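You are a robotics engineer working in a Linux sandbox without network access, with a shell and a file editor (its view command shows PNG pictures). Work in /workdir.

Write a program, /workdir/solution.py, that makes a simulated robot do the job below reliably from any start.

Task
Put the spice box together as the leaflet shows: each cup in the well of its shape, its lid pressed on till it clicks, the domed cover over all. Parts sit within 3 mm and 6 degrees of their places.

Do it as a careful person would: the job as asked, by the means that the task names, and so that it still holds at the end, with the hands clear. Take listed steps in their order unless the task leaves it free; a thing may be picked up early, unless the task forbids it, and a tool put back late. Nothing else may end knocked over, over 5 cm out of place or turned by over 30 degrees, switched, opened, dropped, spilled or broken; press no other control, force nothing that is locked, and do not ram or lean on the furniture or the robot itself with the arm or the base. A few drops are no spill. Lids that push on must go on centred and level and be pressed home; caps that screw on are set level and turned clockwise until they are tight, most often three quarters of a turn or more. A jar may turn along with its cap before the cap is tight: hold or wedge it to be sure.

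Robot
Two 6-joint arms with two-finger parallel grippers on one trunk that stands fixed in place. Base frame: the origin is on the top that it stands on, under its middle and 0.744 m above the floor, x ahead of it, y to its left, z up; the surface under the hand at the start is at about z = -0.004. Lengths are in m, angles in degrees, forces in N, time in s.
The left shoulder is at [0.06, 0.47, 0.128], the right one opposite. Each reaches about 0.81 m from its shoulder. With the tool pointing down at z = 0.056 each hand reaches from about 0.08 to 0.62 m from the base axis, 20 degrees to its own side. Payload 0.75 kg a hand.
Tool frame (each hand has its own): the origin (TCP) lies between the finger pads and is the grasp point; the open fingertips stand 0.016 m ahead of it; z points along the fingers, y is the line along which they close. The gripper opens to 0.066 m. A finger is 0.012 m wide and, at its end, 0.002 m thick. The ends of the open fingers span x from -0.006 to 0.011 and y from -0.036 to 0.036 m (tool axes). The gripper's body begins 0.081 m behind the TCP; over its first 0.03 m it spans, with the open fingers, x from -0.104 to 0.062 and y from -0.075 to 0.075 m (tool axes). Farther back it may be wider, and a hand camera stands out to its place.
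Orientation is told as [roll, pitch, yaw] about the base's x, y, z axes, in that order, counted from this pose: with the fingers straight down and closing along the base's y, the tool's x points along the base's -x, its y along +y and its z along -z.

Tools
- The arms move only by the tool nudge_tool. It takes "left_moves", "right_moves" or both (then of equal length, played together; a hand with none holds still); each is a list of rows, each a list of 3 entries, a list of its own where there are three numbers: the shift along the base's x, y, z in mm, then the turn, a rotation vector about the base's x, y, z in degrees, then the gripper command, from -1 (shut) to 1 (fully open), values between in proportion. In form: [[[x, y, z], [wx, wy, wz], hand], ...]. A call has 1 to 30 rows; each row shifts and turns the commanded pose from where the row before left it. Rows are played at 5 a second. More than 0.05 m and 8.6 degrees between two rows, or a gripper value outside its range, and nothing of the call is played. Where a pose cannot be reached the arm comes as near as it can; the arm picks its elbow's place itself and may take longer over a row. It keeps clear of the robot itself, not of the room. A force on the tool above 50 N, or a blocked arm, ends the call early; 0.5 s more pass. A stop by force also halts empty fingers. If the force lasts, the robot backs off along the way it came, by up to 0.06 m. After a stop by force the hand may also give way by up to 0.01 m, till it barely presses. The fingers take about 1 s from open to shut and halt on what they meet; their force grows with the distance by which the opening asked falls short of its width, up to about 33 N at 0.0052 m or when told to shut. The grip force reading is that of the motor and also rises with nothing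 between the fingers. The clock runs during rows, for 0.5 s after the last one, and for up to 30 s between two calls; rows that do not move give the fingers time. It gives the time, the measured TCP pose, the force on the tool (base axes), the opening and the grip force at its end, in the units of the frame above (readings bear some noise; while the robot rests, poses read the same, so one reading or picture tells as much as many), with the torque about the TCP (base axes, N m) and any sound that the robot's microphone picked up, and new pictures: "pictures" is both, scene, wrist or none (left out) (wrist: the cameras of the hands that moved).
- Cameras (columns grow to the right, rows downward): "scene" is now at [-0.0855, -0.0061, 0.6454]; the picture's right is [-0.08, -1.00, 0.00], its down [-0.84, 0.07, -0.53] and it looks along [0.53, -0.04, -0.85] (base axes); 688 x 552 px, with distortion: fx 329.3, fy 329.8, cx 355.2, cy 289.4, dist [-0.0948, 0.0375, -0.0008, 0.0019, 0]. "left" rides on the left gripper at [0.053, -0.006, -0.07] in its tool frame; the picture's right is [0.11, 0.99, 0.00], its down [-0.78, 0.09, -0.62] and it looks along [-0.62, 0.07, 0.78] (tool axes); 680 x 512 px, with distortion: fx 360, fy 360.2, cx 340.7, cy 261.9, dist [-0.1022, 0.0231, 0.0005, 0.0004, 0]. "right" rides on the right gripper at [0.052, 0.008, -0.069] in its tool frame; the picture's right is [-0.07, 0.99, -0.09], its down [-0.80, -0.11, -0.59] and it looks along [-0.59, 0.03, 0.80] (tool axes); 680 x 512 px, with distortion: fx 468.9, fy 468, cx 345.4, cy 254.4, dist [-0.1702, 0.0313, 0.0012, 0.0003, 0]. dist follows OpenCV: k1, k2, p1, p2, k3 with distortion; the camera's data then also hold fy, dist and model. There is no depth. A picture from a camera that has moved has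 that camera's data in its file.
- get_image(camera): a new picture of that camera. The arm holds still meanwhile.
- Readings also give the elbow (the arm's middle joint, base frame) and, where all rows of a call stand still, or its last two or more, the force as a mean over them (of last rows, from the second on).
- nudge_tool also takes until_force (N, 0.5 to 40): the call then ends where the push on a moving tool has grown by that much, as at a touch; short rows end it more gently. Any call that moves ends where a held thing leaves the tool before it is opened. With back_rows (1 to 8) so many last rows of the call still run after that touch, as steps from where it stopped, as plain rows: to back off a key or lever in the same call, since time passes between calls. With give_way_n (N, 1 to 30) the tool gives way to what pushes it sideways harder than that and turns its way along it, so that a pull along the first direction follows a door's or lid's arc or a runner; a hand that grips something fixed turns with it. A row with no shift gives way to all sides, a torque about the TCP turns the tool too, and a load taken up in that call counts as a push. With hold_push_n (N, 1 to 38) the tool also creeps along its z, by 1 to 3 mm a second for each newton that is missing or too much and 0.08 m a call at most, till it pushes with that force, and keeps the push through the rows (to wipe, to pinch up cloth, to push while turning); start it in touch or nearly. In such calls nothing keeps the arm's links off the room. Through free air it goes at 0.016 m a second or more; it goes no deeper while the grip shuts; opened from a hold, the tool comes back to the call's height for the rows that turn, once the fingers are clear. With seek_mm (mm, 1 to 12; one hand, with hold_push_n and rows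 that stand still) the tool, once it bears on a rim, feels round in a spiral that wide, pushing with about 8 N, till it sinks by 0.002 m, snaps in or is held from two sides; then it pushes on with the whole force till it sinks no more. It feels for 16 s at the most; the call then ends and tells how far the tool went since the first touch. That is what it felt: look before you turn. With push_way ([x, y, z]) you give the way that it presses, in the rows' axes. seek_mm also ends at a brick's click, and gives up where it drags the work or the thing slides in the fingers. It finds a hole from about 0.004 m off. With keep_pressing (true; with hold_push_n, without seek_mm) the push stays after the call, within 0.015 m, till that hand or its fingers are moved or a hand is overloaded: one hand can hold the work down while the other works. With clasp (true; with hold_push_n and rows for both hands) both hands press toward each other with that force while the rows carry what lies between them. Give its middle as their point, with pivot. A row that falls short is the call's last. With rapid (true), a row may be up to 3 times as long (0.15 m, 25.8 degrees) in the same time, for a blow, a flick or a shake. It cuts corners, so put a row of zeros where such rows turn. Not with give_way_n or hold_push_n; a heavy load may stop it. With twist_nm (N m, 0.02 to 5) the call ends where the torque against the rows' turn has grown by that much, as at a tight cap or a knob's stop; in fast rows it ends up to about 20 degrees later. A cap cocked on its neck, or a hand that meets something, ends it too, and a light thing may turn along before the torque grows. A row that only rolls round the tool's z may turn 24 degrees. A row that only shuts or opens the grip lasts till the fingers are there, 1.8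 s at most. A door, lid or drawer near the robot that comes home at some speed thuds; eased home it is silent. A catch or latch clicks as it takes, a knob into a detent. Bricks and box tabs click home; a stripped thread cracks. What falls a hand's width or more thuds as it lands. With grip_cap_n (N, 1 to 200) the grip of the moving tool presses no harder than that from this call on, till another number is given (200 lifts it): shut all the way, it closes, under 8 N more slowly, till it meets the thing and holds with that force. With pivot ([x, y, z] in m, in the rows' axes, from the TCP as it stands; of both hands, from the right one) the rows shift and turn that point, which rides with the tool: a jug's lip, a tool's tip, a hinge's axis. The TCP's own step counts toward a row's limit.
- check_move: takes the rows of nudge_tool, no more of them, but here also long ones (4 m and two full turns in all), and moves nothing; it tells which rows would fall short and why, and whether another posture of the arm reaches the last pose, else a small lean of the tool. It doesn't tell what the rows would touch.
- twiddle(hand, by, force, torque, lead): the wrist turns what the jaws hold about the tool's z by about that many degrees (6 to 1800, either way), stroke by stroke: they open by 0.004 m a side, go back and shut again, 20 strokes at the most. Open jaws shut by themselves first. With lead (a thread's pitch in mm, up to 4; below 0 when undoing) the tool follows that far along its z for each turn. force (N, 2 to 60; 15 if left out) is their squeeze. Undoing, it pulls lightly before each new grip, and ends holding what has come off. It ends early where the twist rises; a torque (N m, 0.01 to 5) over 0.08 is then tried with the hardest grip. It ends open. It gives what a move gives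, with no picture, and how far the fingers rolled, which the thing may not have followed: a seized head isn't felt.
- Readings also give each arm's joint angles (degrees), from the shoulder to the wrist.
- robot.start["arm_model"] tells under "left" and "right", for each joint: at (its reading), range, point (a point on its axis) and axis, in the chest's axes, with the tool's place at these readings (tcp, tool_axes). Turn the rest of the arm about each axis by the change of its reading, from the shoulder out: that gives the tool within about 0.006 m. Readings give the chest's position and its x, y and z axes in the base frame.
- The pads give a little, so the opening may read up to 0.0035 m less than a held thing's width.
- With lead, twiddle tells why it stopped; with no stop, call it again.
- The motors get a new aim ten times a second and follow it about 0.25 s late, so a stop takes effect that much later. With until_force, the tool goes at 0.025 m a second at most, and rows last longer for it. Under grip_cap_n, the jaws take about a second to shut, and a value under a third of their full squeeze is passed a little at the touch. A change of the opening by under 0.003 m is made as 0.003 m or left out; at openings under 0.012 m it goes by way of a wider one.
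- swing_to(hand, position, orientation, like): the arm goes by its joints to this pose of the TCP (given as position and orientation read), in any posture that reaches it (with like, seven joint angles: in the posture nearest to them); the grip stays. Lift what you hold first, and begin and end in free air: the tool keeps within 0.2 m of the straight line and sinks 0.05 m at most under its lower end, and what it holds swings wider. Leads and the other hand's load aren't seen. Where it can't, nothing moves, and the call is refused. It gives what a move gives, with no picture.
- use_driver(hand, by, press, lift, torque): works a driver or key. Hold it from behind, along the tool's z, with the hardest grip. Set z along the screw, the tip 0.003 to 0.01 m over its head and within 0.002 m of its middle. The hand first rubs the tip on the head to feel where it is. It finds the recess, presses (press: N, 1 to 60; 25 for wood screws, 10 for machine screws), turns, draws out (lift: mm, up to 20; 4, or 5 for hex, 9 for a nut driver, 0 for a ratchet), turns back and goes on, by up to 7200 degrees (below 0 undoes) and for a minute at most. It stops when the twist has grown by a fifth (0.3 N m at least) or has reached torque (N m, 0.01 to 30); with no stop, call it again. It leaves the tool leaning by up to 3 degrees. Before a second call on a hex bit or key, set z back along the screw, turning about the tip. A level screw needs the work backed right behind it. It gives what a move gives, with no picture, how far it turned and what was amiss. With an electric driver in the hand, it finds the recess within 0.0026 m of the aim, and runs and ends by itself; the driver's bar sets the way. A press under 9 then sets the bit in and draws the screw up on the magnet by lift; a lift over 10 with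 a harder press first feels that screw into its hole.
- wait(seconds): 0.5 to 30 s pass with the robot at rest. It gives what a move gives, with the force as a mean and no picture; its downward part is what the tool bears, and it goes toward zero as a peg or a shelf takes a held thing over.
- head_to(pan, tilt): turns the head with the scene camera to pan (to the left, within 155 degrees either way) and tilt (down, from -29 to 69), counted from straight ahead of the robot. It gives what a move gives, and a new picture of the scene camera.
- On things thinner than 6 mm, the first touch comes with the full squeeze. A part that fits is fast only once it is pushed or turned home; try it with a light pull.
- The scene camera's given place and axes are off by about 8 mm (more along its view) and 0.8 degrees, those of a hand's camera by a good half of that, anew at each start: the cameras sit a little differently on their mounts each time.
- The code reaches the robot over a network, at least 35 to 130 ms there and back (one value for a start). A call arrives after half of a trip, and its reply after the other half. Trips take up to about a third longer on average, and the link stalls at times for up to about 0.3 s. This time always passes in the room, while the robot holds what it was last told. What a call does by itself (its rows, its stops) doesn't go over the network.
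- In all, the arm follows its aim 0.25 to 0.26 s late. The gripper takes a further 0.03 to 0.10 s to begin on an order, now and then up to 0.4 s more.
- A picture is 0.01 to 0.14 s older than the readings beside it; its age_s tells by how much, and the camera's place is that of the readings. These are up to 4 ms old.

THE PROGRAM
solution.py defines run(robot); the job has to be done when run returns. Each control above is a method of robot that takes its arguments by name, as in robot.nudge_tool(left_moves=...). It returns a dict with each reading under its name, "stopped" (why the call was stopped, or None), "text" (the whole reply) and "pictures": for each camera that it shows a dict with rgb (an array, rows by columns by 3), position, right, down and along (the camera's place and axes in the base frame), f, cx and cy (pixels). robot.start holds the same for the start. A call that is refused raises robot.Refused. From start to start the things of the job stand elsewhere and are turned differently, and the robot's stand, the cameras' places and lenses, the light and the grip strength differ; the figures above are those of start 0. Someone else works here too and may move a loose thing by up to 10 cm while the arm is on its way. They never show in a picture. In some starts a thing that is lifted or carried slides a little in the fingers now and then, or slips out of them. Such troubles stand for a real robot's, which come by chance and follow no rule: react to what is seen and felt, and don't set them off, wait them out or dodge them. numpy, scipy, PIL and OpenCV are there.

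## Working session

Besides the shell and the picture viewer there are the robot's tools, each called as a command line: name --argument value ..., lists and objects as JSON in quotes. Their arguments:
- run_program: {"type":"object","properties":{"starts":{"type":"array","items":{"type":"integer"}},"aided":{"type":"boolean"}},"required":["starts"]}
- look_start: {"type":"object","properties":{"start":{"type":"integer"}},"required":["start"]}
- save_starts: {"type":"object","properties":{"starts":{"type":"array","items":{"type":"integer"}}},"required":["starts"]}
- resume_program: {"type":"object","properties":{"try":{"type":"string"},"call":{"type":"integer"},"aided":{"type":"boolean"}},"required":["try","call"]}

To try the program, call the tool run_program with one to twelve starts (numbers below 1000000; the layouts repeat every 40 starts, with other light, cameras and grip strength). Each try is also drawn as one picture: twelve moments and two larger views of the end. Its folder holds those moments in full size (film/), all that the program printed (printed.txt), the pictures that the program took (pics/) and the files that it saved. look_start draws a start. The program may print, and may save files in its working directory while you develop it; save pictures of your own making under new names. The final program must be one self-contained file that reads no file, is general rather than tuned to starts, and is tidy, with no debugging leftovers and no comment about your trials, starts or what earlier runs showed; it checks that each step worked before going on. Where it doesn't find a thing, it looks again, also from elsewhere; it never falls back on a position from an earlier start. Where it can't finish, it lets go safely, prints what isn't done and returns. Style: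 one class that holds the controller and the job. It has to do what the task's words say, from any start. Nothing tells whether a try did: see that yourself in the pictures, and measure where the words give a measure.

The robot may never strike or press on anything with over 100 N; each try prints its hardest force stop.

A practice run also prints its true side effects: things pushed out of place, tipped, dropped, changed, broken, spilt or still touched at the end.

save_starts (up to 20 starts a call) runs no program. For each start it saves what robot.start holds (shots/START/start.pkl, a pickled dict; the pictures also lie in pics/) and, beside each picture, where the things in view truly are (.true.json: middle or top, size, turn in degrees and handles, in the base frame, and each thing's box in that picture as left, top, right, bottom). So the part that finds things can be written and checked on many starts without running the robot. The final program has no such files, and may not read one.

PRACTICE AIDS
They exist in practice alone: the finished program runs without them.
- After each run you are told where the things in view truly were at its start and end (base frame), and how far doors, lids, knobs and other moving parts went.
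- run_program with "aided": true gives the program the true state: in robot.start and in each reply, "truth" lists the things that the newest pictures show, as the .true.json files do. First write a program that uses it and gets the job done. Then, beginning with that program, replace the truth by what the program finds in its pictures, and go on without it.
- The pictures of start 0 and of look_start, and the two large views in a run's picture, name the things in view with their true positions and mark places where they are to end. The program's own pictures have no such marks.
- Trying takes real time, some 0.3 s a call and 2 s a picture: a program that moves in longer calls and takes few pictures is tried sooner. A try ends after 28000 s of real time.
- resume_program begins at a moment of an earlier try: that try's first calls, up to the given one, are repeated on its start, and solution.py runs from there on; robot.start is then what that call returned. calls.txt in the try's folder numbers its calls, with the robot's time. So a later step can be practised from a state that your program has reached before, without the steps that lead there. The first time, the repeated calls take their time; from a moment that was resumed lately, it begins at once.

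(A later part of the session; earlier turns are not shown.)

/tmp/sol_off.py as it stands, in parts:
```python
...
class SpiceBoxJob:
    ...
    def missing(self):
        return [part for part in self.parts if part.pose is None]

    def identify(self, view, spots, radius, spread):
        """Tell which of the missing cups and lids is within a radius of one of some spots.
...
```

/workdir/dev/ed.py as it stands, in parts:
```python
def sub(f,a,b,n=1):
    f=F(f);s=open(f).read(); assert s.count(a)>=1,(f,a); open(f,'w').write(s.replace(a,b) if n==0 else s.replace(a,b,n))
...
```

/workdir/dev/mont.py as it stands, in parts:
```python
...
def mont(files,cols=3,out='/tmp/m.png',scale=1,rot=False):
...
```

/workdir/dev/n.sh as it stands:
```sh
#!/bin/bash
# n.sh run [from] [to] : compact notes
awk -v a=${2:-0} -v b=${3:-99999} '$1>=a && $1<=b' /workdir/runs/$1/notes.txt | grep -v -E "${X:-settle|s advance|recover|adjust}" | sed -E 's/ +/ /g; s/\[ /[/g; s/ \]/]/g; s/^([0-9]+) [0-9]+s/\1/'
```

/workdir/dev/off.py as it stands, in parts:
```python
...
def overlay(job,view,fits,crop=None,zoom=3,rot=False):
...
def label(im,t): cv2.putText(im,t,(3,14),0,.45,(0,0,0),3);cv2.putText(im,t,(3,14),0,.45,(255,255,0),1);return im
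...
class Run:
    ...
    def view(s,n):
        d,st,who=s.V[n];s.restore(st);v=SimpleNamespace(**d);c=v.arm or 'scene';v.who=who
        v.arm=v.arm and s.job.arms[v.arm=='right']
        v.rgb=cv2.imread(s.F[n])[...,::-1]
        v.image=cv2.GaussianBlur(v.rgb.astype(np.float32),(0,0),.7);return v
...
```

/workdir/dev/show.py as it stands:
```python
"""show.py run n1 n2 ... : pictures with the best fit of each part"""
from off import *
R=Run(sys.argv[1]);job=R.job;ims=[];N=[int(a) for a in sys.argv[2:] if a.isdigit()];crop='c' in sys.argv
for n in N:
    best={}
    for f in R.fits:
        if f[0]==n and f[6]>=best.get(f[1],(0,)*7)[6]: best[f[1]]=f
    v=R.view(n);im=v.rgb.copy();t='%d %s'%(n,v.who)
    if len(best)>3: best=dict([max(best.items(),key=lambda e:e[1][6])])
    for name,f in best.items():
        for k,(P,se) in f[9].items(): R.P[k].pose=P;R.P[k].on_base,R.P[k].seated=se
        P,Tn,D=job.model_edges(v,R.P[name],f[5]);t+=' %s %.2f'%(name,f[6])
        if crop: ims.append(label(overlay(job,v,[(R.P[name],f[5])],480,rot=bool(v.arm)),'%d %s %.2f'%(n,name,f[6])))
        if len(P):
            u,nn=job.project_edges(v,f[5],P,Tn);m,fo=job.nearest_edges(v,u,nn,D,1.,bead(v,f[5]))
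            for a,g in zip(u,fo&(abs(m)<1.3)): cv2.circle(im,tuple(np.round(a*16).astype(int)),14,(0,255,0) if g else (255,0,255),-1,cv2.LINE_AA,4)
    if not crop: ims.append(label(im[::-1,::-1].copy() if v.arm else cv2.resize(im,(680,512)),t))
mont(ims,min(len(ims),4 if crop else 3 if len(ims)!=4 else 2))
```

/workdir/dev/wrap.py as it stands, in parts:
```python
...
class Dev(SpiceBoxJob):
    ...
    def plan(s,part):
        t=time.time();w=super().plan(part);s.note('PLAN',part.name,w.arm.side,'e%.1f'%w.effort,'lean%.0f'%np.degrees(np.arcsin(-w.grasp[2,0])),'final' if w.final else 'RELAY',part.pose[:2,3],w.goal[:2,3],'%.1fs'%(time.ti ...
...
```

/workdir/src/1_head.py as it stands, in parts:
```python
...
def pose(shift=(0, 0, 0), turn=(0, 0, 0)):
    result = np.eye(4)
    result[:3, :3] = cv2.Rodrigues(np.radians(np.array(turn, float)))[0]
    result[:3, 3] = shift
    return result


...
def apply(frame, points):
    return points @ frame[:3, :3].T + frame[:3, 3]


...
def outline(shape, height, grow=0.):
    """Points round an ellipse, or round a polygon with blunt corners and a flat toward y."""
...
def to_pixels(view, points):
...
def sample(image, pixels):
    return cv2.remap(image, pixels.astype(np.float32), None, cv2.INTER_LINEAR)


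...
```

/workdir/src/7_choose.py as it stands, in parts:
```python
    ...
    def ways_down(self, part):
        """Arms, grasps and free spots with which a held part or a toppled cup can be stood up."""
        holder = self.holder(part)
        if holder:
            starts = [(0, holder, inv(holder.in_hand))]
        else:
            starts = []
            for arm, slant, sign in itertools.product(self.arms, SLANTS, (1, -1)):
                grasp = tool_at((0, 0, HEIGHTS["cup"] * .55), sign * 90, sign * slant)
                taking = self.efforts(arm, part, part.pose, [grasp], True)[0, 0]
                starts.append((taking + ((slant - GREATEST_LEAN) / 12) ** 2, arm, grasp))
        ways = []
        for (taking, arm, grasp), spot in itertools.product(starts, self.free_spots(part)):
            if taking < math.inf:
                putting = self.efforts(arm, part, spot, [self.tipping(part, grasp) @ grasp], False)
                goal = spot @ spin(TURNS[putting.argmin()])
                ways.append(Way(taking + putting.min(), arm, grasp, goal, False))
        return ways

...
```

```bash
cd /workdir/dev; cat mk.sh wrap.py res.py off.py ed.py; ls; ls /workdir
```

```text
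#!/bin/bash
# mk.sh [extra.py] : development build;  mk.sh final : plain build
cd /workdir; cat src/[0-8]_*.py > solution.py
[ "$1" = final ] && exit
echo "TRACE='$(cat dev/trace.txt)'" >> solution.py
cat dev/wrap.py >> solution.py
if [ -n "$1" ]; then cat dev/$1 >> solution.py; else echo "def extra(job): pass" >> solution.py; fi
python3 -m py_compile solution.py


# ======== development wrapper ========
import pickle, copy, sys, traceback, time
np.set_printoptions(suppress=True, linewidth=220, precision=1)
def tname(p): return {'base':'spice box base','cover':'domed cover','cup':f'{p.shape} spice cup','lid':f'{p.shape} copper lid'}[p.kind]
def short(T): return '%s%s'%(T[:3,3],turn_of(T))
class Proxy:
    def __init__(s,r):
        s.r=r;s.start=r.start;s.Refused=r.Refused;s.n=0;s.T={};s.t=0;s.f=open('notes.txt','w');s.take(r.start);s.calls=[]
    def note(s,*a): print('%d %.0fs'%(s.n,s.t),*a,file=s.f,flush=True)
    def take(s,o):
        for t in o.get('truth',[]): s.T[t['name']]=dict(t,n=s.n)
        s.t=o.get('t',s.t)
    def __getattr__(s,name):
        def call(**k):
            s.n+=1;o=getattr(s.r,name)(**k);s.take(o)
            if name=='check_move':
                if 'short' in o['text']: s.note('  CHECK',o['text'][:130])
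                return o
            x=[l for l in o['text'].split('\n') if not l.startswith(('left_','right_','chest','head','t:','taken','stops so far')) and 'allow a turn' not in l]
            if x: s.note('  TEXT',x)
            s.calls.append((s.n,name,k,{a:b for a,b in o.items() if a not in('pictures','truth','text')}))
            return o
        return call
class Dev(SpiceBoxJob):
    def __init__(s,r): super().__init__(r);s.views=[];s.fits=[];s.note=r.note
    def state(s):
        return dict(parts={p.name:(None if p.pose is None else p.pose.copy(),(p.on_base,p.seated)) for p in s.parts},arms=[(a.offsets,a.mount_error,a.shoulder,a.held and a.held.name,a.in_hand,a.mount) for a in s.arms],glob=(s.head_error,s.scale,s.table),truth=dict(s.robot.T),extra=(s.leaflet,s.table_edges,list(s.strays),s.grey,s.blue))
    def picture(s,arm=None):
        v=super().picture(arm);v.n=s.robot.n
        s.views.append(({k:(a.side if k=='arm' and a else a) for k,a in vars(v).items() if k!='image'},s.state(),sys._getframe(1).f_code.co_name));return v
    def fit(s,view,part,guess,spread,reach=5.):
        f=super().fit(view,part,guess,spread,reach);who=sys._getframe(1).f_code.co_name
        s.fits.append((view.n,part.name,guess,spread,reach,f.pose,f.quality,f.count,who,s.state()['parts']));return f
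    def settle(s,arm,goal,*a,**k):
        n=s.robot.n;r=super().settle(arm,goal,*a,**k);T=s.tool(arm)
        s.note('  settle',s.robot.n-n,apply(T,PINCH)-apply(goal,PINCH),turn_of(T@inv(goal)));return r
    def press(s,arm,goal,h,push,*a,**k):
        r=super().press(arm,goal,h,push,*a,**k);D=s.tool(arm)@arm.in_hand
        s.note('  press',push,*a,D[:3,3]-goal[:3,3],'F',np.array(s.reading[arm.side+'_contact_force']));return r
    def track(s,view,part,radius):
        old=part.pose
        try: super().track(view,part,radius)
        finally: f=max(s.fits[-3:],key=lambda f:f[6]);s.note("  track",part.name,'q%.2f/%d'%f[6:8],f[5][:3,3]-old[:3,3],turn_of(f[5]@inv(old)),'z%.1f'%(f[5][2,3]-s.table))
    def track_held(s,view):
        old=view.arm.held.pose;n=len(s.fits)
        try: super().track_held(view)
        finally:
            p=view.arm.held;f=([f for f in s.fits[n:] if f[5] is p.pose]+[s.fits[n]])[0];s.note('  held',len(s.fits)-n,'q%.2f/%d'%f[6:8],f[5][:3,3]-old[:3,3],turn_of(f[5]@inv(old)),'pinch',apply(view.arm.in_hand,np.array([0,0,HANDLING[p.kind].grip*s.scale])),'w%.1f'%s.opening(view.arm))
    def seat_error(s,part):
        r=super().seat_error(part);s.note('  seat',sys._getframe(1).f_code.co_name,'q%.2f'%s.fits[-1][6],np.array(r));return r
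    def track_seated(s,view,part):
        super().track_seated(view,part);f=s.fits[-1];s.note('  sits',part.name,'q%.2f/%d'%f[6:8],apply(f[5],np.array([0,0,30]))-apply(f[2],np.array([0,0,30])),turn_of(f[5]@inv(f[2])))
    def plan(s,part):
        t=time.time();w=super().plan(part);s.note('PLAN',part.name,w.arm.side,'e%.1f'%w.effort,'lean%.0f'%np.degrees(np.arcsin(-w.grasp[2,0])),'final' if w.final else 'RELAY',part.pose[:2,3],w.goal[:2,3],'%.1fs'%(time.time()-t));return w
    def adjust(s,fits):
        e=super().adjust(fits);s.note('adjust',np.array(e),'scale %.3f table %.1f'%(s.scale,s.table));return e
def traced(name):
    def show(a):
        if isinstance(a,SimpleNamespace): return getattr(a,'name',None) or getattr(a,'side',None) or ('q%.2f/%d %s'%(a.quality,a.count,short(a.pose)) if hasattr(a,'quality') else '.')
        if isinstance(a,np.ndarray): return short(a) if a.shape==(4,4) else str(a)
        if isinstance(a,(tuple,list)): return '('+' '.join(show(b) for b in a[:6])+')'
        return '%.1f'%a if isinstance(a,float) else str(a)[:30]
    def f(s,*a,**k):
        s.note(name,*map(show,a))
        try: r=getattr(SpiceBoxJob,name)(s,*a,**k)
        except Trouble as e: s.note('  !!',name,e);raise
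        if r is not None: s.note('  ->',name,show(r))
        return r
    if hasattr(SpiceBoxJob,name): setattr(Dev,name,f)
for _n in TRACE.split(): traced(_n)
def run(robot):
    r=Proxy(robot);job=Dev(r);t0=time.time()
    try: job.run();extra(job)
    except Exception: traceback.print_exc(file=sys.stdout)
    finally:
        pickle.dump((job.views,job.fits,r.calls,job.state()),open('log.pkl','wb'));r.note('real',round(time.time()-t0))
"""res.py RUN N : writes dev/r.py, which restores the job's state at picture N of that run"""
from off import *
import base64
R=Run(sys.argv[1]);n=int(sys.argv[2]);st=R.V[n][1]
rd={}
for c in R.calls:
    if c[0]<=n: rd.update(c[3])
open('/workdir/dev/r.py','w').write('''import base64
ST,RD=pickle.loads(base64.b64decode(%r))
def extra(job): pass
_init=Dev.__init__
def init(s,r):
    cam=dict(right=[1,0,0],down=[0,1,0],along=[0,0,1],position=[0,0,0])
    r.start={**RD,**r.start,'pictures':dict(left=cam,right=cam)};r.n=%d;_init(s,r)
def again(j):
    P={p.name:p for p in j.parts}
    for n,(T,se) in ST['parts'].items(): P[n].pose=T;P[n].on_base,P[n].seated=se
    for a,b in zip(j.arms,ST['arms']):
        a.offsets,a.mount_error,a.shoulder,h,a.in_hand,a.mount=b;a.held=h and P[h];a.grip=-1. if h else 1.;a.command=a.command+sag(j.joints(a))
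    j.head_error,j.scale,j.table=ST['glob'];j.leaflet,j.table_edges,j.strays,j.grey,j.blue=ST['extra']
    all(j.attempt(j.install,p) for p in [p for p in j.parts if not p.seated][:%d]);j.attempt(j.withdraw)
Dev.__init__=init;Dev.run=again
'''%(base64.b64encode(pickle.dumps((st,rd))).decode(),n,int(sys.argv[3])))
"""offline helpers"""
import glob,sys,pickle,time
src=''.join(open(f).read() for f in sorted(glob.glob('/workdir/src/[0-8]_*.py')))
open('/tmp/sol_off.py','w').write(src);exec(compile(src,'/tmp/sol_off.py','exec'))
from mont import mont
np.set_printoptions(suppress=True,linewidth=200,precision=2)
def load(run):
    L=pickle.load(open(f'/workdir/runs/{run}/log.pkl','rb'))
    for l in L:
        for p in l[2]['pictures'].values():
            if 'png' in p: p['rgb']=cv2.imdecode(p.pop('png'),1)
    return L
class Fake:
    def __init__(s,start): s.start=start
    def get_image(s,camera): return s.o
def views(job,L):
    T={}
    for i,l in enumerate(L):
        o=l[2]
        for t in o.get('truth',[]): T[t['name']]=pose([t['centre'][0]*1000,t['centre'][1]*1000,t['foot_top_z'][0]*1000],[0,0,t['yaw']])
        job.reading={**job.reading,**o}
        if l[0].startswith('start'): continue
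        for c in o['pictures']:
            job.robot.o=o
            yield i,l[0],job.picture({'left':job.arms[0],'right':job.arms[1],'scene':None}[c]),T
def bead(v,T): return 1.2*v.focal[0]/norm(apply(T,np.array([0,0,27.]))-v.pose[:3,3])
def overlay(job,view,fits,crop=None,zoom=3,rot=False):
    im=np.clip(view.image,0,255).astype(np.uint8)
    E=[]
    for part,frame in fits:
        P,Tn,D=job.model_edges(view,part,frame)
        if len(P)==0: continue
        u,n=job.project_edges(view,frame,P,Tn);m,f=job.nearest_edges(view,u,n,D,1.,bead(view,frame));E+=[(a,bool(b)) for a,b in zip(u,f&(abs(m)<1.3))]
    U=np.array([e[0] for e in E]) if E else np.array([[0,0],[680,512.]])
    c=(U.min(0)+U.max(0))/2;h=np.ptp(U,axis=0).max()/2*1.15+8;S=crop or 460;z=S/2/h
    im=cv2.warpAffine(im,np.array([[z,0,S/2-z*c[0]],[0,z,S/2-z*c[1]]]),(S,S),flags=cv2.INTER_CUBIC)
    for u,g in E: cv2.circle(im,tuple(np.round(((u-c)*z+S/2)*16).astype(int)),20,(0,255,0) if g else (255,0,255),-1,cv2.LINE_AA,4)
    return im[::-1,::-1].copy() if rot else im
def label(im,t): cv2.putText(im,t,(3,14),0,.45,(0,0,0),3);cv2.putText(im,t,(3,14),0,.45,(255,255,0),1);return im
def setcal(job,s):
    c=pickle.load(open('/workdir/dev/cal2.pkl','rb'))[s]
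    for a,(o,m,sh) in zip(job.arms,c[0]): a.offsets,a.mount_error,a.shoulder=o,m,sh
    job.head_error,job.scale,job.table,job.base.pose=c[1:]
def profile(job,items,rr,zz,shape=None,res=.25,zoom=6):
    """items: (view, pose). returns picture of blue share and edge energy over (r,z)"""
    R,Z=np.meshgrid(np.arange(*rr,res),np.arange(zz[1],zz[0],-res));blue=R*0.;en=R*0.;cnt=R*0+1e-6
    for v,T in items:
        im=v.image;w=(im[...,2]-im[...,0])/(im.sum(2)+20);bl=(w>.02).astype(np.float32)
        gx,gy=cv2.Sobel(im,-1,1,0,scale=.125),cv2.Sobel(im,-1,0,1,scale=.125)
        if shape: o=outline(shape,0);d=outline(shape,0,1.)-o
        else: d=ring(1,0);o=d*0
        for k in range(48):
            P=o[k]+R[...,None]*d[k]+Z[...,None]*[0,0,1];P2=o[k-1]+R[...,None]*d[k-1]+Z[...,None]*[0,0,1]
            u=to_pixels(v,apply(T,P*job.scale));t=unit(to_pixels(v,apply(T,P2*job.scale))-u)
            ok=((u>2)&(u<[678,510])).all(2)
            g=norm(sample(gx,u)*t[...,1:]-sample(gy,u)*t[...,:1],axis=2)
            blue+=ok*sample(bl,u);en+=ok*g/(g+25);cnt+=ok
    out=[]
    for a in (np.sqrt(blue/cnt),en/cnt):
        a=(a-a.min())/np.ptp(a);im=cv2.resize(cv2.applyColorMap((a*255).astype(np.uint8),cv2.COLORMAP_TURBO)[...,::-1],None,fx=zoom,fy=zoom,interpolation=cv2.INTER_NEAREST)
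        st=2 if res<.3 else 5
        for r in range(int(np.ceil(rr[0]/st))*st,int(rr[1]),st):
            x=int((r-rr[0])/res*zoom+zoom/2);im[::3,x]=255;cv2.putText(im,str(r),(x+1,10),0,.35,(255,255,255))
        for z in range(int(zz[0]//st)*st+st,int(zz[1]),st):
            y=int((zz[1]-z)/res*zoom+zoom/2);im[y,::3]=255;cv2.putText(im,str(z),(1,y-1),0,.35,(255,255,255))
        out.append(im)
    return out
def tname(p): return {'base':'spice box base','cover':'domed cover','cup':f'{p.shape} spice cup','lid':f'{p.shape} copper lid'}[p.kind]
class Run:
    def __init__(s,run):
        s.dir=glob.glob(f'/workdir/runs/{run}')[0];V,s.fits,s.calls,s.end=pickle.load(open(s.dir+'/log.pkl','rb'));s.V={v[0]['n']:v for v in V}
        F=sorted([f for f in glob.glob(s.dir+'/pics/*.png') if '/000_' not in f],key=lambda f:int(f.split('/')[-1].split('_')[0]));N=[c[0] for c in s.calls if c[1] in('get_image','head_to')];s.F=dict(zip(N,F[len(F)-len(N):]));assert len(F)>=len(N),(len(F),len(N))
        s.job=SpiceBoxJob(Fake(pickle.load(open('/workdir/shots/0/start.pkl','rb'))));s.P={p.name:p for p in s.job.parts}
    def restore(s,st):
        j=s.job
        for n,(T,se) in st['parts'].items(): s.P[n].pose=T;s.P[n].on_base,s.P[n].seated=se
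        for a,b in zip(j.arms,st['arms']): a.offsets,a.mount_error,a.shoulder,h,a.in_hand,a.mount=b;a.held=h and s.P[h]
        j.head_error,j.scale,j.table=st['glob'];j.leaflet,j.table_edges,j.strays,j.grey,j.blue=(*st['extra'],0,0)[:5];s.truth=st['truth']
    def view(s,n):
        d,st,who=s.V[n];s.restore(st);v=SimpleNamespace(**d);c=v.arm or 'scene';v.who=who
        v.arm=v.arm and s.job.arms[v.arm=='right']
        v.rgb=cv2.imread(s.F[n])[...,::-1]
        v.image=cv2.GaussianBlur(v.rgb.astype(np.float32),(0,0),.7);return v
    def each(s,name=None,who=None):
        for n,pn,guess,spread,reach,T,q,c,w,parts in s.fits:
            if (name is None or name in pn) and (who is None or w in who.split()):
                v=s.view(n)
                for k,(P,se) in parts.items(): s.P[k].pose=P;s.P[k].on_base,s.P[k].seated=se
                yield SimpleNamespace(view=v,part=s.P[pn],guess=guess,spread=spread,reach=reach,pose=T,quality=q,count=c,who=w,n=n)
def sub(f,a,b,n=1):
    f=F(f);s=open(f).read(); assert s.count(a)>=1,(f,a); open(f,'w').write(s.replace(a,b) if n==0 else s.replace(a,b,n))
def cut(f,a,b,new):
    f=F(f);s=open(f).read();i=s.index(a);j=s.index(b,i) if b else len(s);open(f,'w').write(s[:i]+new+s[j:])
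def F(f):
    import glob;return glob.glob(f'/workdir/src/{f}_*.py')[0] if isinstance(f,int) else f
a10.py
a2.py
a3.py
a4.py
a5.py
a6.py
a7.py
a8.py
a9.py
b0.py
c1.py
c2.py
c3.py
c4.py
c5.py
cal.pkl
cal2.pkl
calls.py
d1.py
d2.py
d3.py
d4.py
d5.py
d6.py
e1.py
e2.py
ed.py
f1.py
f2.py
f3.py
fits.pkl
g1.py
g2.py
g3.py
g4.py
g5.py
g6.py
g7.py
g8.py
h1.py
mk.sh
mont.py
n.sh
off.py
p1.py
p2.py
p3.py
q.py
r.py
res.py
s1.py
s2.py
show.py
sum.py
t1.py
trace.txt
truth.py
v0.py
wrap.py
x1.py
x2.py
x3.py
x4.py
x5.py
x6.py
x7.py
xlib.py
__pycache__
dev
pics
runs
shots
solution.py
src
start0
```

```bash
cd /workdir/dev; cat > /tmp/e.py <<'E'
import sys;sys.path.insert(0,'/workdir/dev')
from ed import *
sub(7,'sign * 90, sign * slant)','-sign * 90, sign * slant)')
sub('/workdir/dev/wrap.py',"def plan(s,part):\n        t=time.time();w=super().plan(part);","def plan(s,part,**k):\n        t=time.time();w=super().plan(part,**k);")
E
python3 /tmp/e.py; cat trace.txt; ./n.sh 026_start29 165 215 | cut -c1-200
```

```text
recover press_cup set_down advance survey look_around
167 PLAN round cup left e0.2 lean-0 final [376.3 46.6] [192.9 57.2] 0.8s
171 track round cup q0.89/153 [0.2 -0.2 -0.2] [0. 0. -0.] z-0.5
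173 track round cup q0.87/149 [-0.5 -0.2 -0.2] [0.2 0.2 0.] z-0.7
177 held 3 q0.89/143 [-0.8 -0. 0.2] [0.2 -0.2 0.] pinch [4.5 -0.5 8.4] w40.8
179 TEXT ['stopped in row 5 (left hand): the held thing left the tool; the commanded pose is now the measured one']
179 !! advance stopped in row 5 (left hand): the held thing left the tool; the commanded pose is now the measured one
201 look_around round cup
```

```bash
cd /workdir/dev; cat > /tmp/t.py <<'E'
import sys;sys.path.insert(0,'/workdir/dev')
from off import *
R=Run('026_start29');j=R.job
print([(n,R.V[n][0]['arm'],R.V[n][2]) for n in R.V if 178<n<215])
ims=[]
for n in [n for n in R.V if 183<n<202 and R.V[n][0]['arm']]:
    v=R.view(n)
    fits=[];f0=j.fit
    def f(*a,**k):
        r=f0(*a,**k);fits.append(r);return r
    j.fit=f
    t=time.time()
    sp=j.strays
    print(n,sp,v.pose[:3,3],[p.name for p in j.missing()])
    j.identify(v,[(*s[:2],j.table) for s in sp],24,(4,4,1.5,.5,.5,6))
    j.fit=f0
    for r in fits:
        print('  ',r.part.name,'%.2f'%r.quality,r.count,r.pose[:3,3],r.pose[:3,2]);ims.append(label(overlay(j,v,[(r.part,r.pose)]),'%d %.2f'%(n,r.quality)))
    print(time.time()-t)
mont(ims,'/tmp/m.png') if True else 0
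E
cat mont.py; python3 /tmp/t.py
```

```text
import sys
from PIL import Image, ImageDraw
def mont(files,cols=3,out='/tmp/m.png',scale=1,rot=False):
    ims=[Image.open(f).convert('RGB') if isinstance(f,str) else Image.fromarray(f) for f in files]
    w=int(max(i.size[0] for i in ims)*scale);h=int(max(i.size[1] for i in ims)*scale)
    W=Image.new('RGB',(w*cols,h*((len(ims)+cols-1)//cols)))
    for k,i in enumerate(ims):
        i=i.resize((int(i.size[0]*scale),int(i.size[1]*scale)),Image.LANCZOS)
        if rot: i=i.rotate(180)
        if isinstance(files[k],str): ImageDraw.Draw(i).text((3,3),'/'.join(files[k].split('/')[-3:]),fill=(255,255,0))
        W.paste(i,(w*(k%cols),h*(k//cols)))
    W.save(out)
if __name__=='__main__':
    mont(sys.argv[3:],int(sys.argv[1]),scale=float(sys.argv[2]))
[(183, None, 'find'), (186, None, 'scan_scene'), (188, None, 'check_scene'), (189, 'left', 'look_at'), (192, None, 'scan_scene'), (194, None, 'check_scene'), (195, 'left', 'look_at'), (198, None, 'scan_scene'), (200, None, 'check_scene'), (201, 'left', 'look_at'), (203, None, 'check_scene'), (204, 'left', 'look_at'), (209, None, 'check_scene'), (210, 'right', 'look_at'), (214, None, 'check_scene')]
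189 [array([416.03,  45.53,   8.65])] [447.77  71.99 169.75] ['round cup']
   round cup 0.28 27 [403.36  39.99  -6.82] [0. 0. 1.]
0.0638887882232666
195 [array([415.9 ,  45.5 ,   8.65])] [428.85 125.42 151.52] ['round cup']
   round cup 0.48 66 [404.35  50.43  -6.36] [-0. -0.  1.]
   round cup 0.42 53 [410.54  26.53   2.96] [-0.16  0.99  0.01]
0.20876240730285645
201 [array([415.8 ,  45.45,   8.65])] [471.26  45.41 220.33] ['round cup']
   round cup 0.40 55 [403.45  42.19  -6.83] [ 0.01 -0.    1.  ]
0.06192755699157715Traceback (most recent call last):
  File "/tmp/t.py", line 20, in <module>
    mont(ims,'/tmp/m.png') if True else 0
    ~~~~^^^^^^^^^^^^^^^^^^
  File "/workdir/dev/mont.py", line 6, in mont
    W=Image.new('RGB',(w*cols,h*((len(ims)+cols-1)//cols)))
                                  ~~~~~~~~^~~~~
TypeError: unsupported operand type(s) for +: 'int' and 'str'
```

```bash
cd /workdir/dev; python3 res.py 026_start29 183 1; ./mk.sh r.py; python3 show.py 026_start29 186 189 195 201
```

```text
(no output)
```

View /tmp/m.png

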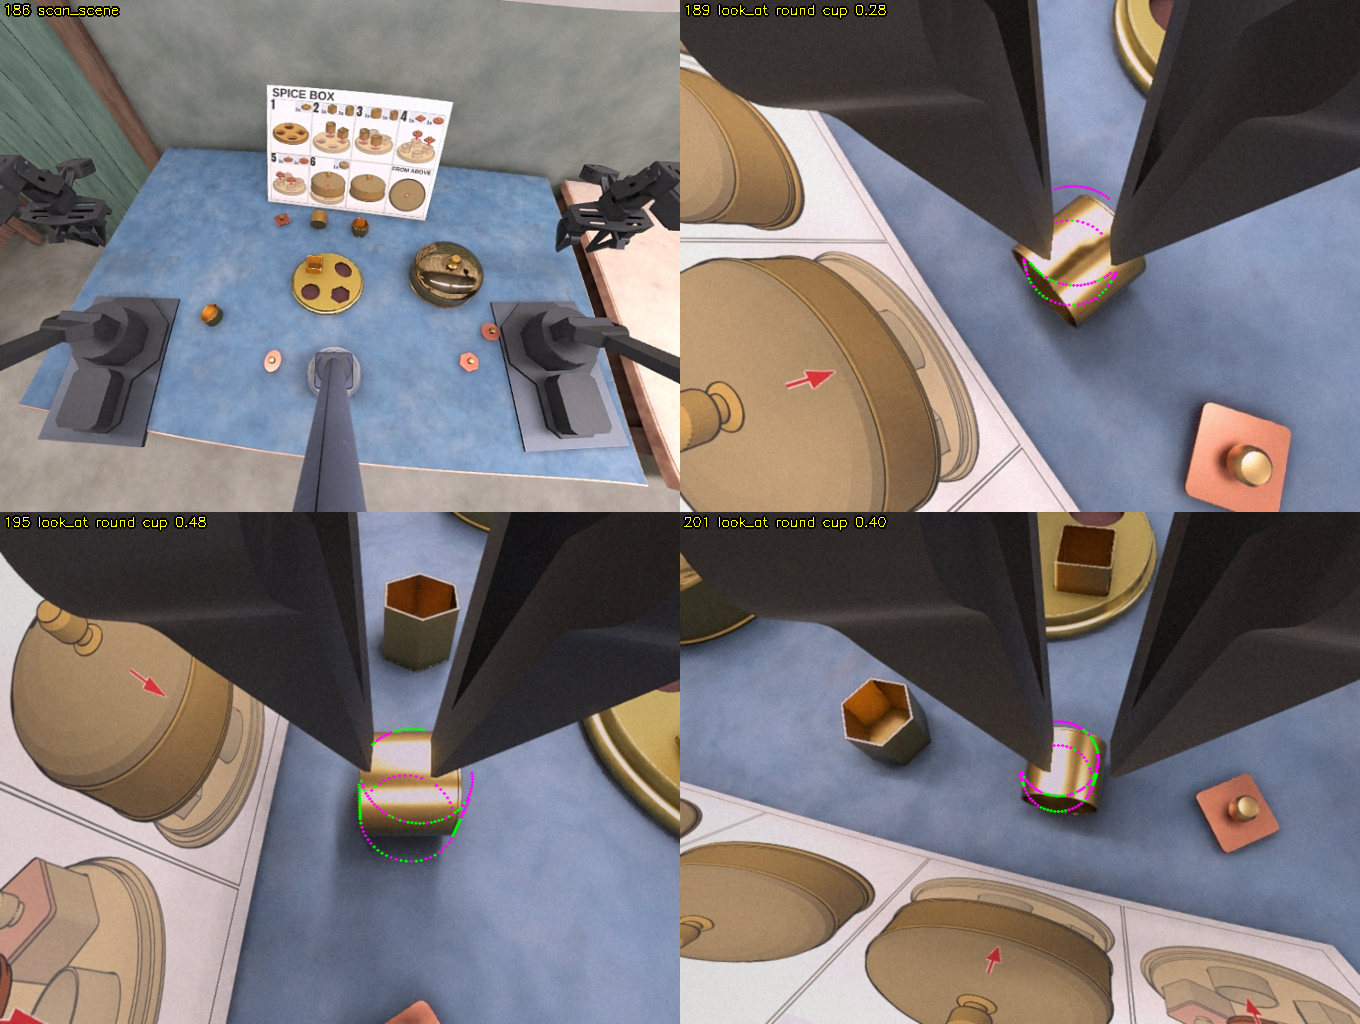

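resume_program --try "026_start29" --call 183

```text
start 29: the program ran to its end; ended at 1405 s after 890 calls; force stops 0; side effects: none; picture: runs/028_start29/film.png
truly, at the start (base frame, m): spice box base middle [0.219, 0.019, 0.003], turned -5.0 degrees; round spice cup middle [0.372, 0.045, 0.013], turned 160.0 degrees; square spice cup middle [0.284, 0.257, 0.013], turned -25.0 degrees; hexagonal spice cup middle [0.378, -0.062, 0.013], turned -158.0 degrees; oval spice cup middle [0.123, 0.269, 0.013], turned 157.0 degrees; domed cover middle [0.235, -0.258, 0.046], turned 127.0 degrees; round copper lid middle [0.093, -0.344, 0.005], turned 71.0 degrees; square copper lid middle [0.413, 0.144, 0.005], turned 26.0 degrees; hexagonal copper lid middle [0.025, -0.282, 0.005], turned -15.0 degrees; oval copper lid middle [0.026, 0.127, 0.005], turned -12.0 degrees; leaflet middle [0.548, -0.039, 0.132], turned -99.0 degrees
truly, at the end (base frame, m): spice box base middle [0.219, 0.019, 0.003], turned -5.0 degrees; round spice cup middle [0.188, 0.056, 0.018], turned 23.0 degrees; square spice cup middle [0.256, 0.049, 0.018], turned -95.0 degrees; hexagonal spice cup middle [0.378, -0.062, 0.013], turned -158.0 degrees; oval spice cup middle [0.123, 0.269, 0.013], turned 157.0 degrees; domed cover middle [0.235, -0.258, 0.046], turned 127.0 degrees; round copper lid middle [0.093, -0.344, 0.005], turned 71.0 degrees; square copper lid middle [0.413, 0.144, 0.005], turned 26.0 degrees; hexagonal copper lid middle [0.025, -0.282, 0.005], turned -15.0 degrees; oval copper lid middle [0.026, 0.127, 0.005], turned -12.0 degrees
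Trouble: the round cup does not go in
Trouble: the round cup has not stayed in its place
Trouble: the round cup is not to be found
Trouble: the round cup is not to be found
Trouble: the round cup is not to be found
Trouble: the round cup is not to be found
Trouble: the round cup is not to be found
Trouble: the round cup is not to be found
```

```bash
cd /workdir/dev; X=settle ./n.sh 028_start29 183 330 | cut -c1-170; python3 - <<'E'
import sys;sys.path.insert(0,'/workdir/dev')
from off import *
R=Run('028_start29')
print([(n,R.V[n][2]) for n in R.V if n<330 and R.V[n][0]['arm']])
E
```

```text
183 advance round cup
202 PLAN round cup left e8.3 lean70 RELAY [422.2 46.3] [90. 75.] 5.9s
207 track round cup q0.66/61 [2.4 -0.4 -10.1] [-0. -0. -0.4] z12.2
209 track round cup q1.00/89 [-0.1 -1. 7.] [-0. -0. 0.1] z19.2
215 held 3 q0.98/83 [-1.1 -1. 0.1] [-0. -0. -0.] pinch [-2.7 -0.7 6.5] w40.2
216 set_down left [90. 75. -6.4][0. 0. -30.]
219 held 3 q0.78/50 [-0.3 -0.4 -1.2] [-2.4 1.8 0.2] pinch [-1.8 -0.6 6.6] w40.2
221 press 3.0 [-0.6 -1.7 2.9] F [1.1 3.4 10.5]
227 track round cup q0.89/119 [7.9 8.4 1.1] [0.1 0.1 -0.] z1.1
227 advance round cup
232 PLAN round cup left e2.1 lean-12 final [97.9 83.4] [192.9 57.2] 1.0s
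236 track round cup q0.78/134 [1.5 -1.3 0.3] [-0. 0.2 -0.] z1.4
238 track round cup q0.67/113 [0.1 -0.2 0.3] [0. -0.1 0.] z1.7
242 held 3 q0.79/125 [-0.5 0.4 0.3] [0.3 0.2 0.] pinch [3.9 -0.9 9.] w40.5
246 held 66 q0.77/123 [0.1 -0. -0.4] [-0.1 0.1 0.] pinch [3.8 -0.8 9.5] w40.5
246 track base q0.97/145 [0. 0.4 -0.1] [0. -0. -0.2] z-0.2
248 held 66 q0.73/117 [0.1 0. -0.1] [0. 0.1 0.] pinch [3.7 -0.7 9.5] w40.5
248 track base q0.93/118 [-0.1 0.1 0.1] [0.1 -0. 0.] z-0.1
252 press 6.0 0 [0.2 -0.1 8.4] F [1.4 -3.4 8.9]
253 press 11 [-0.1 -0.2 5.9] F [-0.8 0.8 11.7]
255 held 66 q0.70/97 [-0.5 -0. 5.2] [-0.5 1.4 -0.] pinch [4.8 -0.4 4.5] w40.5
255 seat put_in q0.31 [0.9 10.6 1.5]
255 !! advance the round cup does not go in
255 recover
257 advance round cup
260 PLAN round cup left e4.1 lean-11 RELAY [192.9 57.7] [215. 150.] 5.5s
260 set_down left [215. 150. -6.4][0. 0. -90.]
263 held 66 q0.74/116 [1.4 -1.2 -2.3] [-2.1 -2.8 0.2] pinch [4. -0.5 6.7] w40.5
265 press 3.0 [0.8 0.8 0.7] F [2.8 -1.3 9.4]
271 track round cup q0.72/125 [0.9 1.1 0.4] [0.1 0.3 0.] z0.4
271 advance round cup
276 PLAN round cup left e0.1 lean-0 final [215.9 151.1] [193. 57.7] 0.8s
280 track round cup q0.78/134 [-0.3 0.1 0.3] [-0. 0. 0.] z0.8
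282 track round cup q0.71/122 [-0.1 -0.3 0.3] [-0. -0. 0.] z1.1
286 held 66 q0.73/116 [-1. -0.5 0.1] [-0.5 -0.5 0.] pinch [4.4 -0.5 9.3] w40.5
290 held 66 q0.71/111 [-0.2 0.1 2.2] [0.4 -0.9 -0.] pinch [4.8 -1. 7.] w40.5
290 track base q0.91/118 [0.2 -0.1 0.] [-0. -0. 0.1] z-0.1
292 held 66 q0.65/101 [0. -0.2 -0.1] [-0.4 -0.1 0.] pinch [4.8 -1. 7.1] w40.5
292 track base q0.91/141 [-0.1 -0.2 -0.1] [0. 0.1 -0.1] z-0.1
295 press 6.0 0 [-0.1 0.1 10.1] F [-0.8 -0.3 10.8]
296 press 6.0 1.4 [-0.2 0.2 9.3] F [5.3 -9.5 2.]
297 press 11 [-0.4 0.2 4.2] F [-0.4 2.6 11.1]
299 held 66 q0.65/87 [0.2 -0.2 5.4] [-0.5 -0.1 -0.] pinch [4.9 -0.9 1.7] w40.5
299 seat put_in q0.32 [0.3 9.6 0.1]
303 advance round cup
308 PLAN round cup left e0.1 lean-0 final [192.9 57.4] [193.1 57.4] 1.0s
310 press_cup left round cup
311 track base q0.94/245 [0.3 0.4 0.] [-0. 0. 0.1] z-0.1
311 seat look_over q0.52 [0.2 10.2 0.9]
316 press 8 [0.6 -0.8 15.1] F [-0.1 2.7 10.3]
317 press 12 [-0.4 -0.6 13.9] F [0.9 -0.2 15.3]
318 press 14 [-0.5 -0.4 13.5] F [-0.1 -0.9 19.2]
319 press 18 [-0.2 -0.4 12.5] F [1.9 -3.6 20.9]
320 press 20 [-0.2 -0.4 12.4] F [-0.1 1.1 22.4]
321 press 24 [-0.3 -0.3 12.4] F [-1.2 2.8 21.8]
322 press 28 [-0.5 -0.3 10.9] F [1.7 -5.2 28.1]
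323 press 30 [-0.3 -0.5 10.1] F [0.2 -2.2 30.2]
324 press 32 [-0.5 -0.3 10.] F [-2.5 7.9 26.3]
325 press 36 [-0.5 0.1 7.5] F [0.8 -5.4 32.7]
326 press 38 [-0.3 -0.3 7.1] F [-3.1 6.4 31.5]
327 press 42 [-0.2 -0.2 7.] F [-4.8 8.5 32.5]
328 press 46 [-0.3 -0.2 7.] F [-6.5 11.7 36.5]
329 press 50 [-0.2 -0.2 7.] F [0.4 -3.8 46.5]
[(190, 'look_at'), (196, 'look_at'), (207, 'take'), (209, 'take'), (215, 'take'), (219, 'set_down'), (227, 'set_down'), (236, 'take'), (238, 'take'), (242, 'take'), (246, 'put_in'), (248, 'put_in'), (255, 'put_in'), (263, 'set_down'), (271, 'set_down'), (280, 'take'), (282, 'take'), (286, 'take'), (290, 'put_in'), (292, 'put_in'), (299, 'put_in'), (311, 'look_over')]
```

```bash
cd /workdir/dev; python3 show.py 028_start29 190 196 207 209 219 227 236 255 311
```

```text
(no output)
```

View /tmp/m.png

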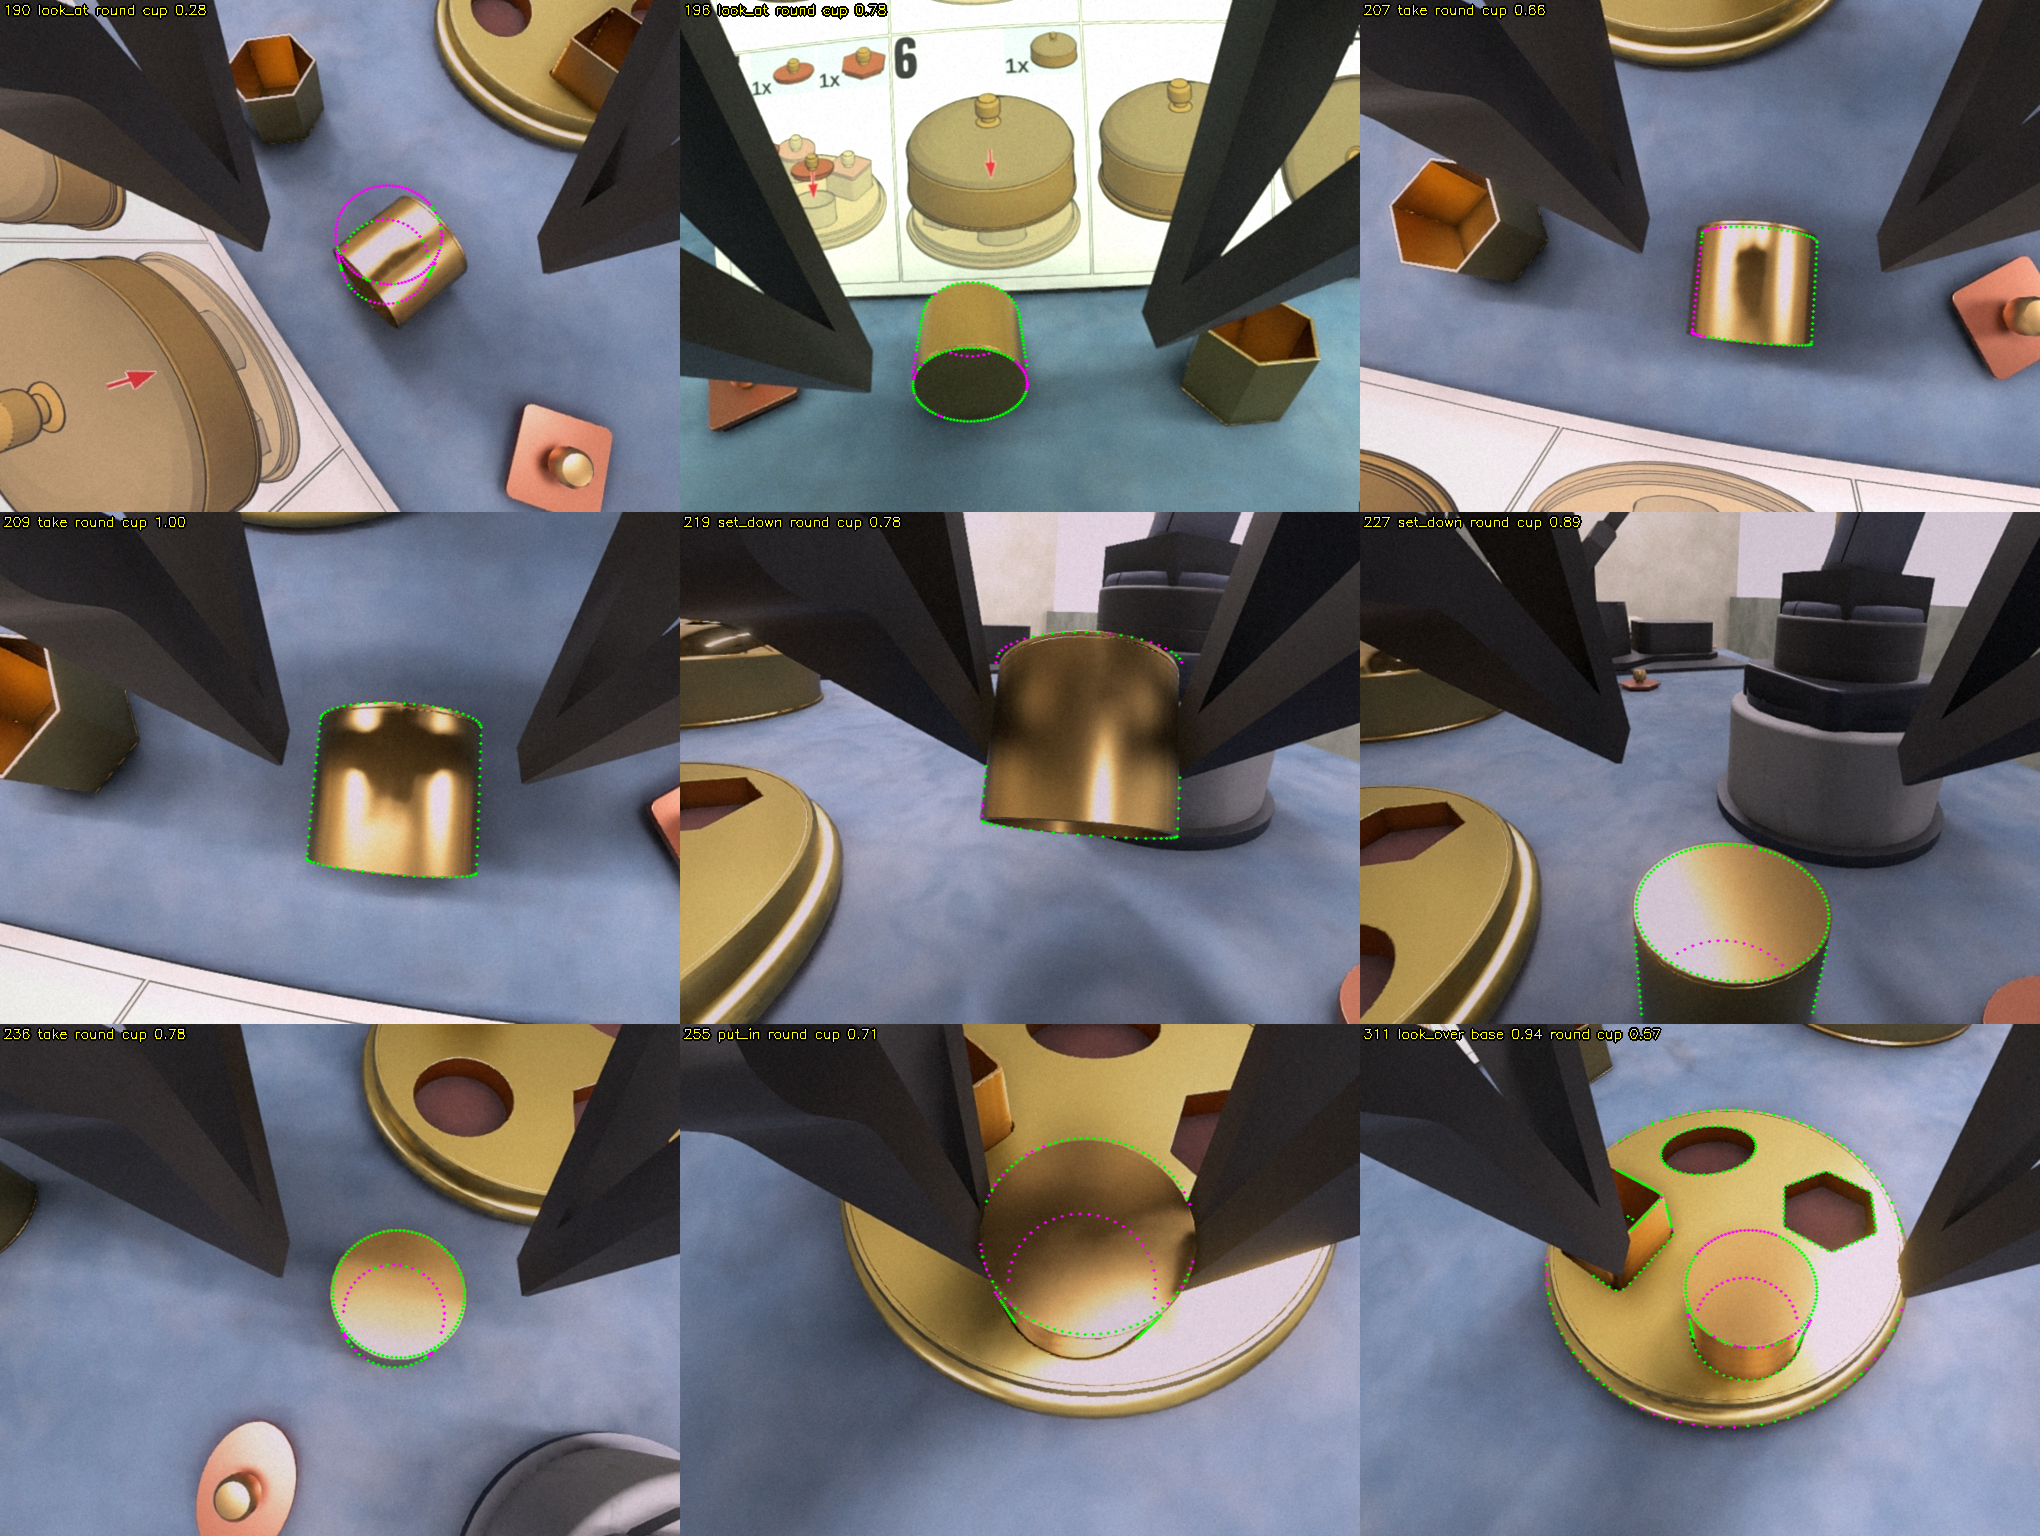

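```bash
cd /workdir/dev; cat > /tmp/t.py <<'E'
import sys;sys.path.insert(0,'/workdir/dev')
from off import *
def col(j,v,part,T):
    P=np.vstack([outline(part.shape,34,g) for g in(-4,-8,-12)])
    u=to_pixels(v,apply(T,P*j.scale))[None]
    c=sample(v.image,u)[0]
    w=(c[:,0]-c[:,2])/(c.sum(1)+20);g=(c[:,0]-c[:,1])/(c.sum(1)+20)
    return np.median(w),np.median(g),np.median(c.sum(1))/3,j.grey
import glob,os
rows=[]
for d in sorted(glob.glob('/workdir/runs/02[456]_*')):
    try: R=Run(os.path.basename(d))
    except Exception as e: print(d,e);continue
    j=R.job;r=[]
    for n,pn,guess,spread,reach,T,q,c,w,parts in R.fits:
        if w=='identify' and 'cup' in pn and q>.8 and c>70:
            v=R.view(n);r.append(col(j,v,R.P[pn],T))
    r=np.array(r);print(d[-11:],r[:,0],r[:,1],r[0,3].round(2));rows+=list(r)
rows=np.array(rows);print(np.percentile(rows,[0,2,10,50,100],axis=0))
R=Run('028_start29');j=R.job
for n,pn,guess,spread,reach,T,q,c,w,parts in R.fits:
    if n in(196,227,236,271,280,311) and 'cup' in pn and q>.55: print(n,q.round(2),np.array(col(j,R.view(n),R.P[pn],T)))
    if n==209: L=T
L=L@pose((0,0,34*j.scale),(0,180,0))
print(np.array(col(j,R.view(190),R.P['round cup'],L)))
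R=Run('026_start29');j=R.job
for n in (189,201): print(np.array(col(j,R.view(n),R.P['round cup'],L)))
E
python3 /tmp/t.py
```

```text
Traceback (most recent call last):
  File "/tmp/t.py", line 18, in <module>
    r=np.array(r);print(d[-11:],r[:,0],r[:,1],r[0,3].round(2));rows+=list(r)
                                ~^^^^^
IndexError: too many indices for array: array is 1-dimensional, but 2 were indexed
```

```bash
cd /workdir/dev; sed -i 's/    r=np.array(r);print/    if not r: continue\n    r=np.array(r);print/' /tmp/t.py; python3 /tmp/t.py
```

```text
25_start120 [0.36 0.32 0.29 0.34] [0.13 0.12 0.1  0.13] -0.01
025_start13 [0.33 0.34 0.33 0.32] [0.14 0.15 0.14 0.14] 0.02
025_start81 [0.32 0.14 0.31 0.38] [0.14 0.   0.13 0.16] 0.05
025_start82 [0.33 0.35 0.34 0.36] [0.14 0.16 0.16 0.17] 0.0
025_start83 [0.2  0.16 0.24 0.29] [0.   0.   0.02 0.08] 0.0
025_start84 [0.34 0.33 0.33 0.31 0.34] [0.11 0.11 0.11 0.1  0.11] 0.01
025_start85 [0.35 0.26 0.29 0.35] [0.14 0.1  0.11 0.15] 0.02
025_start86 [0.5  0.44 0.4  0.43] [0.13 0.12 0.09 0.11] 0.01
025_start87 [0.29 0.33 0.36 0.33] [0.12 0.14 0.16 0.14] 0.03
025_start88 [0.4  0.28 0.3  0.34] [0.14 0.08 0.1  0.12] 0.01
025_start89 [0.48 0.5 ] [0.19 0.2 ] 0.02
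025_start95 [0.37 0.35 0.37 0.45 0.35] [0.14 0.15 0.17 0.22 0.16] 0.01
026_start20 [0.25 0.28 0.4  0.41] [0.1  0.12 0.19 0.2 ] 0.0
026_start21 [0.49 0.36 0.32 0.33] [0.13 0.07 0.08 0.09] 0.0
026_start22 [0.52 0.49 0.49 0.49] [0.2  0.18 0.18 0.18] 0.04
026_start23 [0.44 0.4  0.39] [0.21 0.18 0.18] 0.0
026_start24 [0.36 0.33 0.37 0.34] [0.11 0.1  0.12 0.11] -0.01
026_start25 [0.5  0.27 0.32 0.32] [0.22 0.1  0.13 0.13] 0.03
026_start26 [0.28 0.32 0.3  0.32] [0.04 0.11 0.1  0.1 ] 0.04
026_start27 [0.4  0.34 0.39 0.38] [0.12 0.09 0.12 0.12] 0.03
026_start28 [0.38 0.4  0.38 0.38 0.37] [0.13 0.13 0.12 0.12 0.11] 0.01
026_start29 [0.35 0.41 0.42] [0.12 0.21 0.21] 0.0
026_start86 [0.5  0.44 0.39 0.42] [0.14 0.13 0.09 0.11] 0.01
[[  0.14   0.    50.87  -0.01]
 [  0.2    0.    52.67  -0.01]
 [  0.28   0.09  60.91   0.  ]
 [  0.35   0.13  97.44   0.01]
 [  0.52   0.22 221.71   0.05]]
196 0.78 [ 0.12 -0.01 45.15  0.  ]
227 0.81 [  0.19   0.08 160.95   0.  ]
227 0.89 [  0.19   0.08 160.76   0.  ]
227 0.89 [  0.19   0.08 160.8    0.  ]
236 0.74 [  0.2    0.08 160.71   0.  ]
236 0.74 [  0.2    0.08 160.68   0.  ]
236 0.78 [  0.2    0.08 160.62   0.  ]
271 0.71 [  0.24   0.11 133.97   0.  ]
271 0.71 [  0.24   0.11 133.99   0.  ]
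271 0.72 [  0.24   0.11 133.93   0.  ]
280 0.78 [  0.24   0.11 155.83   0.  ]
280 0.78 [  0.24   0.11 155.69   0.  ]
280 0.78 [  0.24   0.11 155.67   0.  ]
311 0.57 [  0.23   0.1  161.2    0.  ]
311 0.55 [  0.23   0.1  161.42   0.  ]
[ 0.32  0.15 42.76  0.  ]
[ 0.32  0.15 44.59  0.  ]
[ 0.35  0.17 30.02  0.  ]
```

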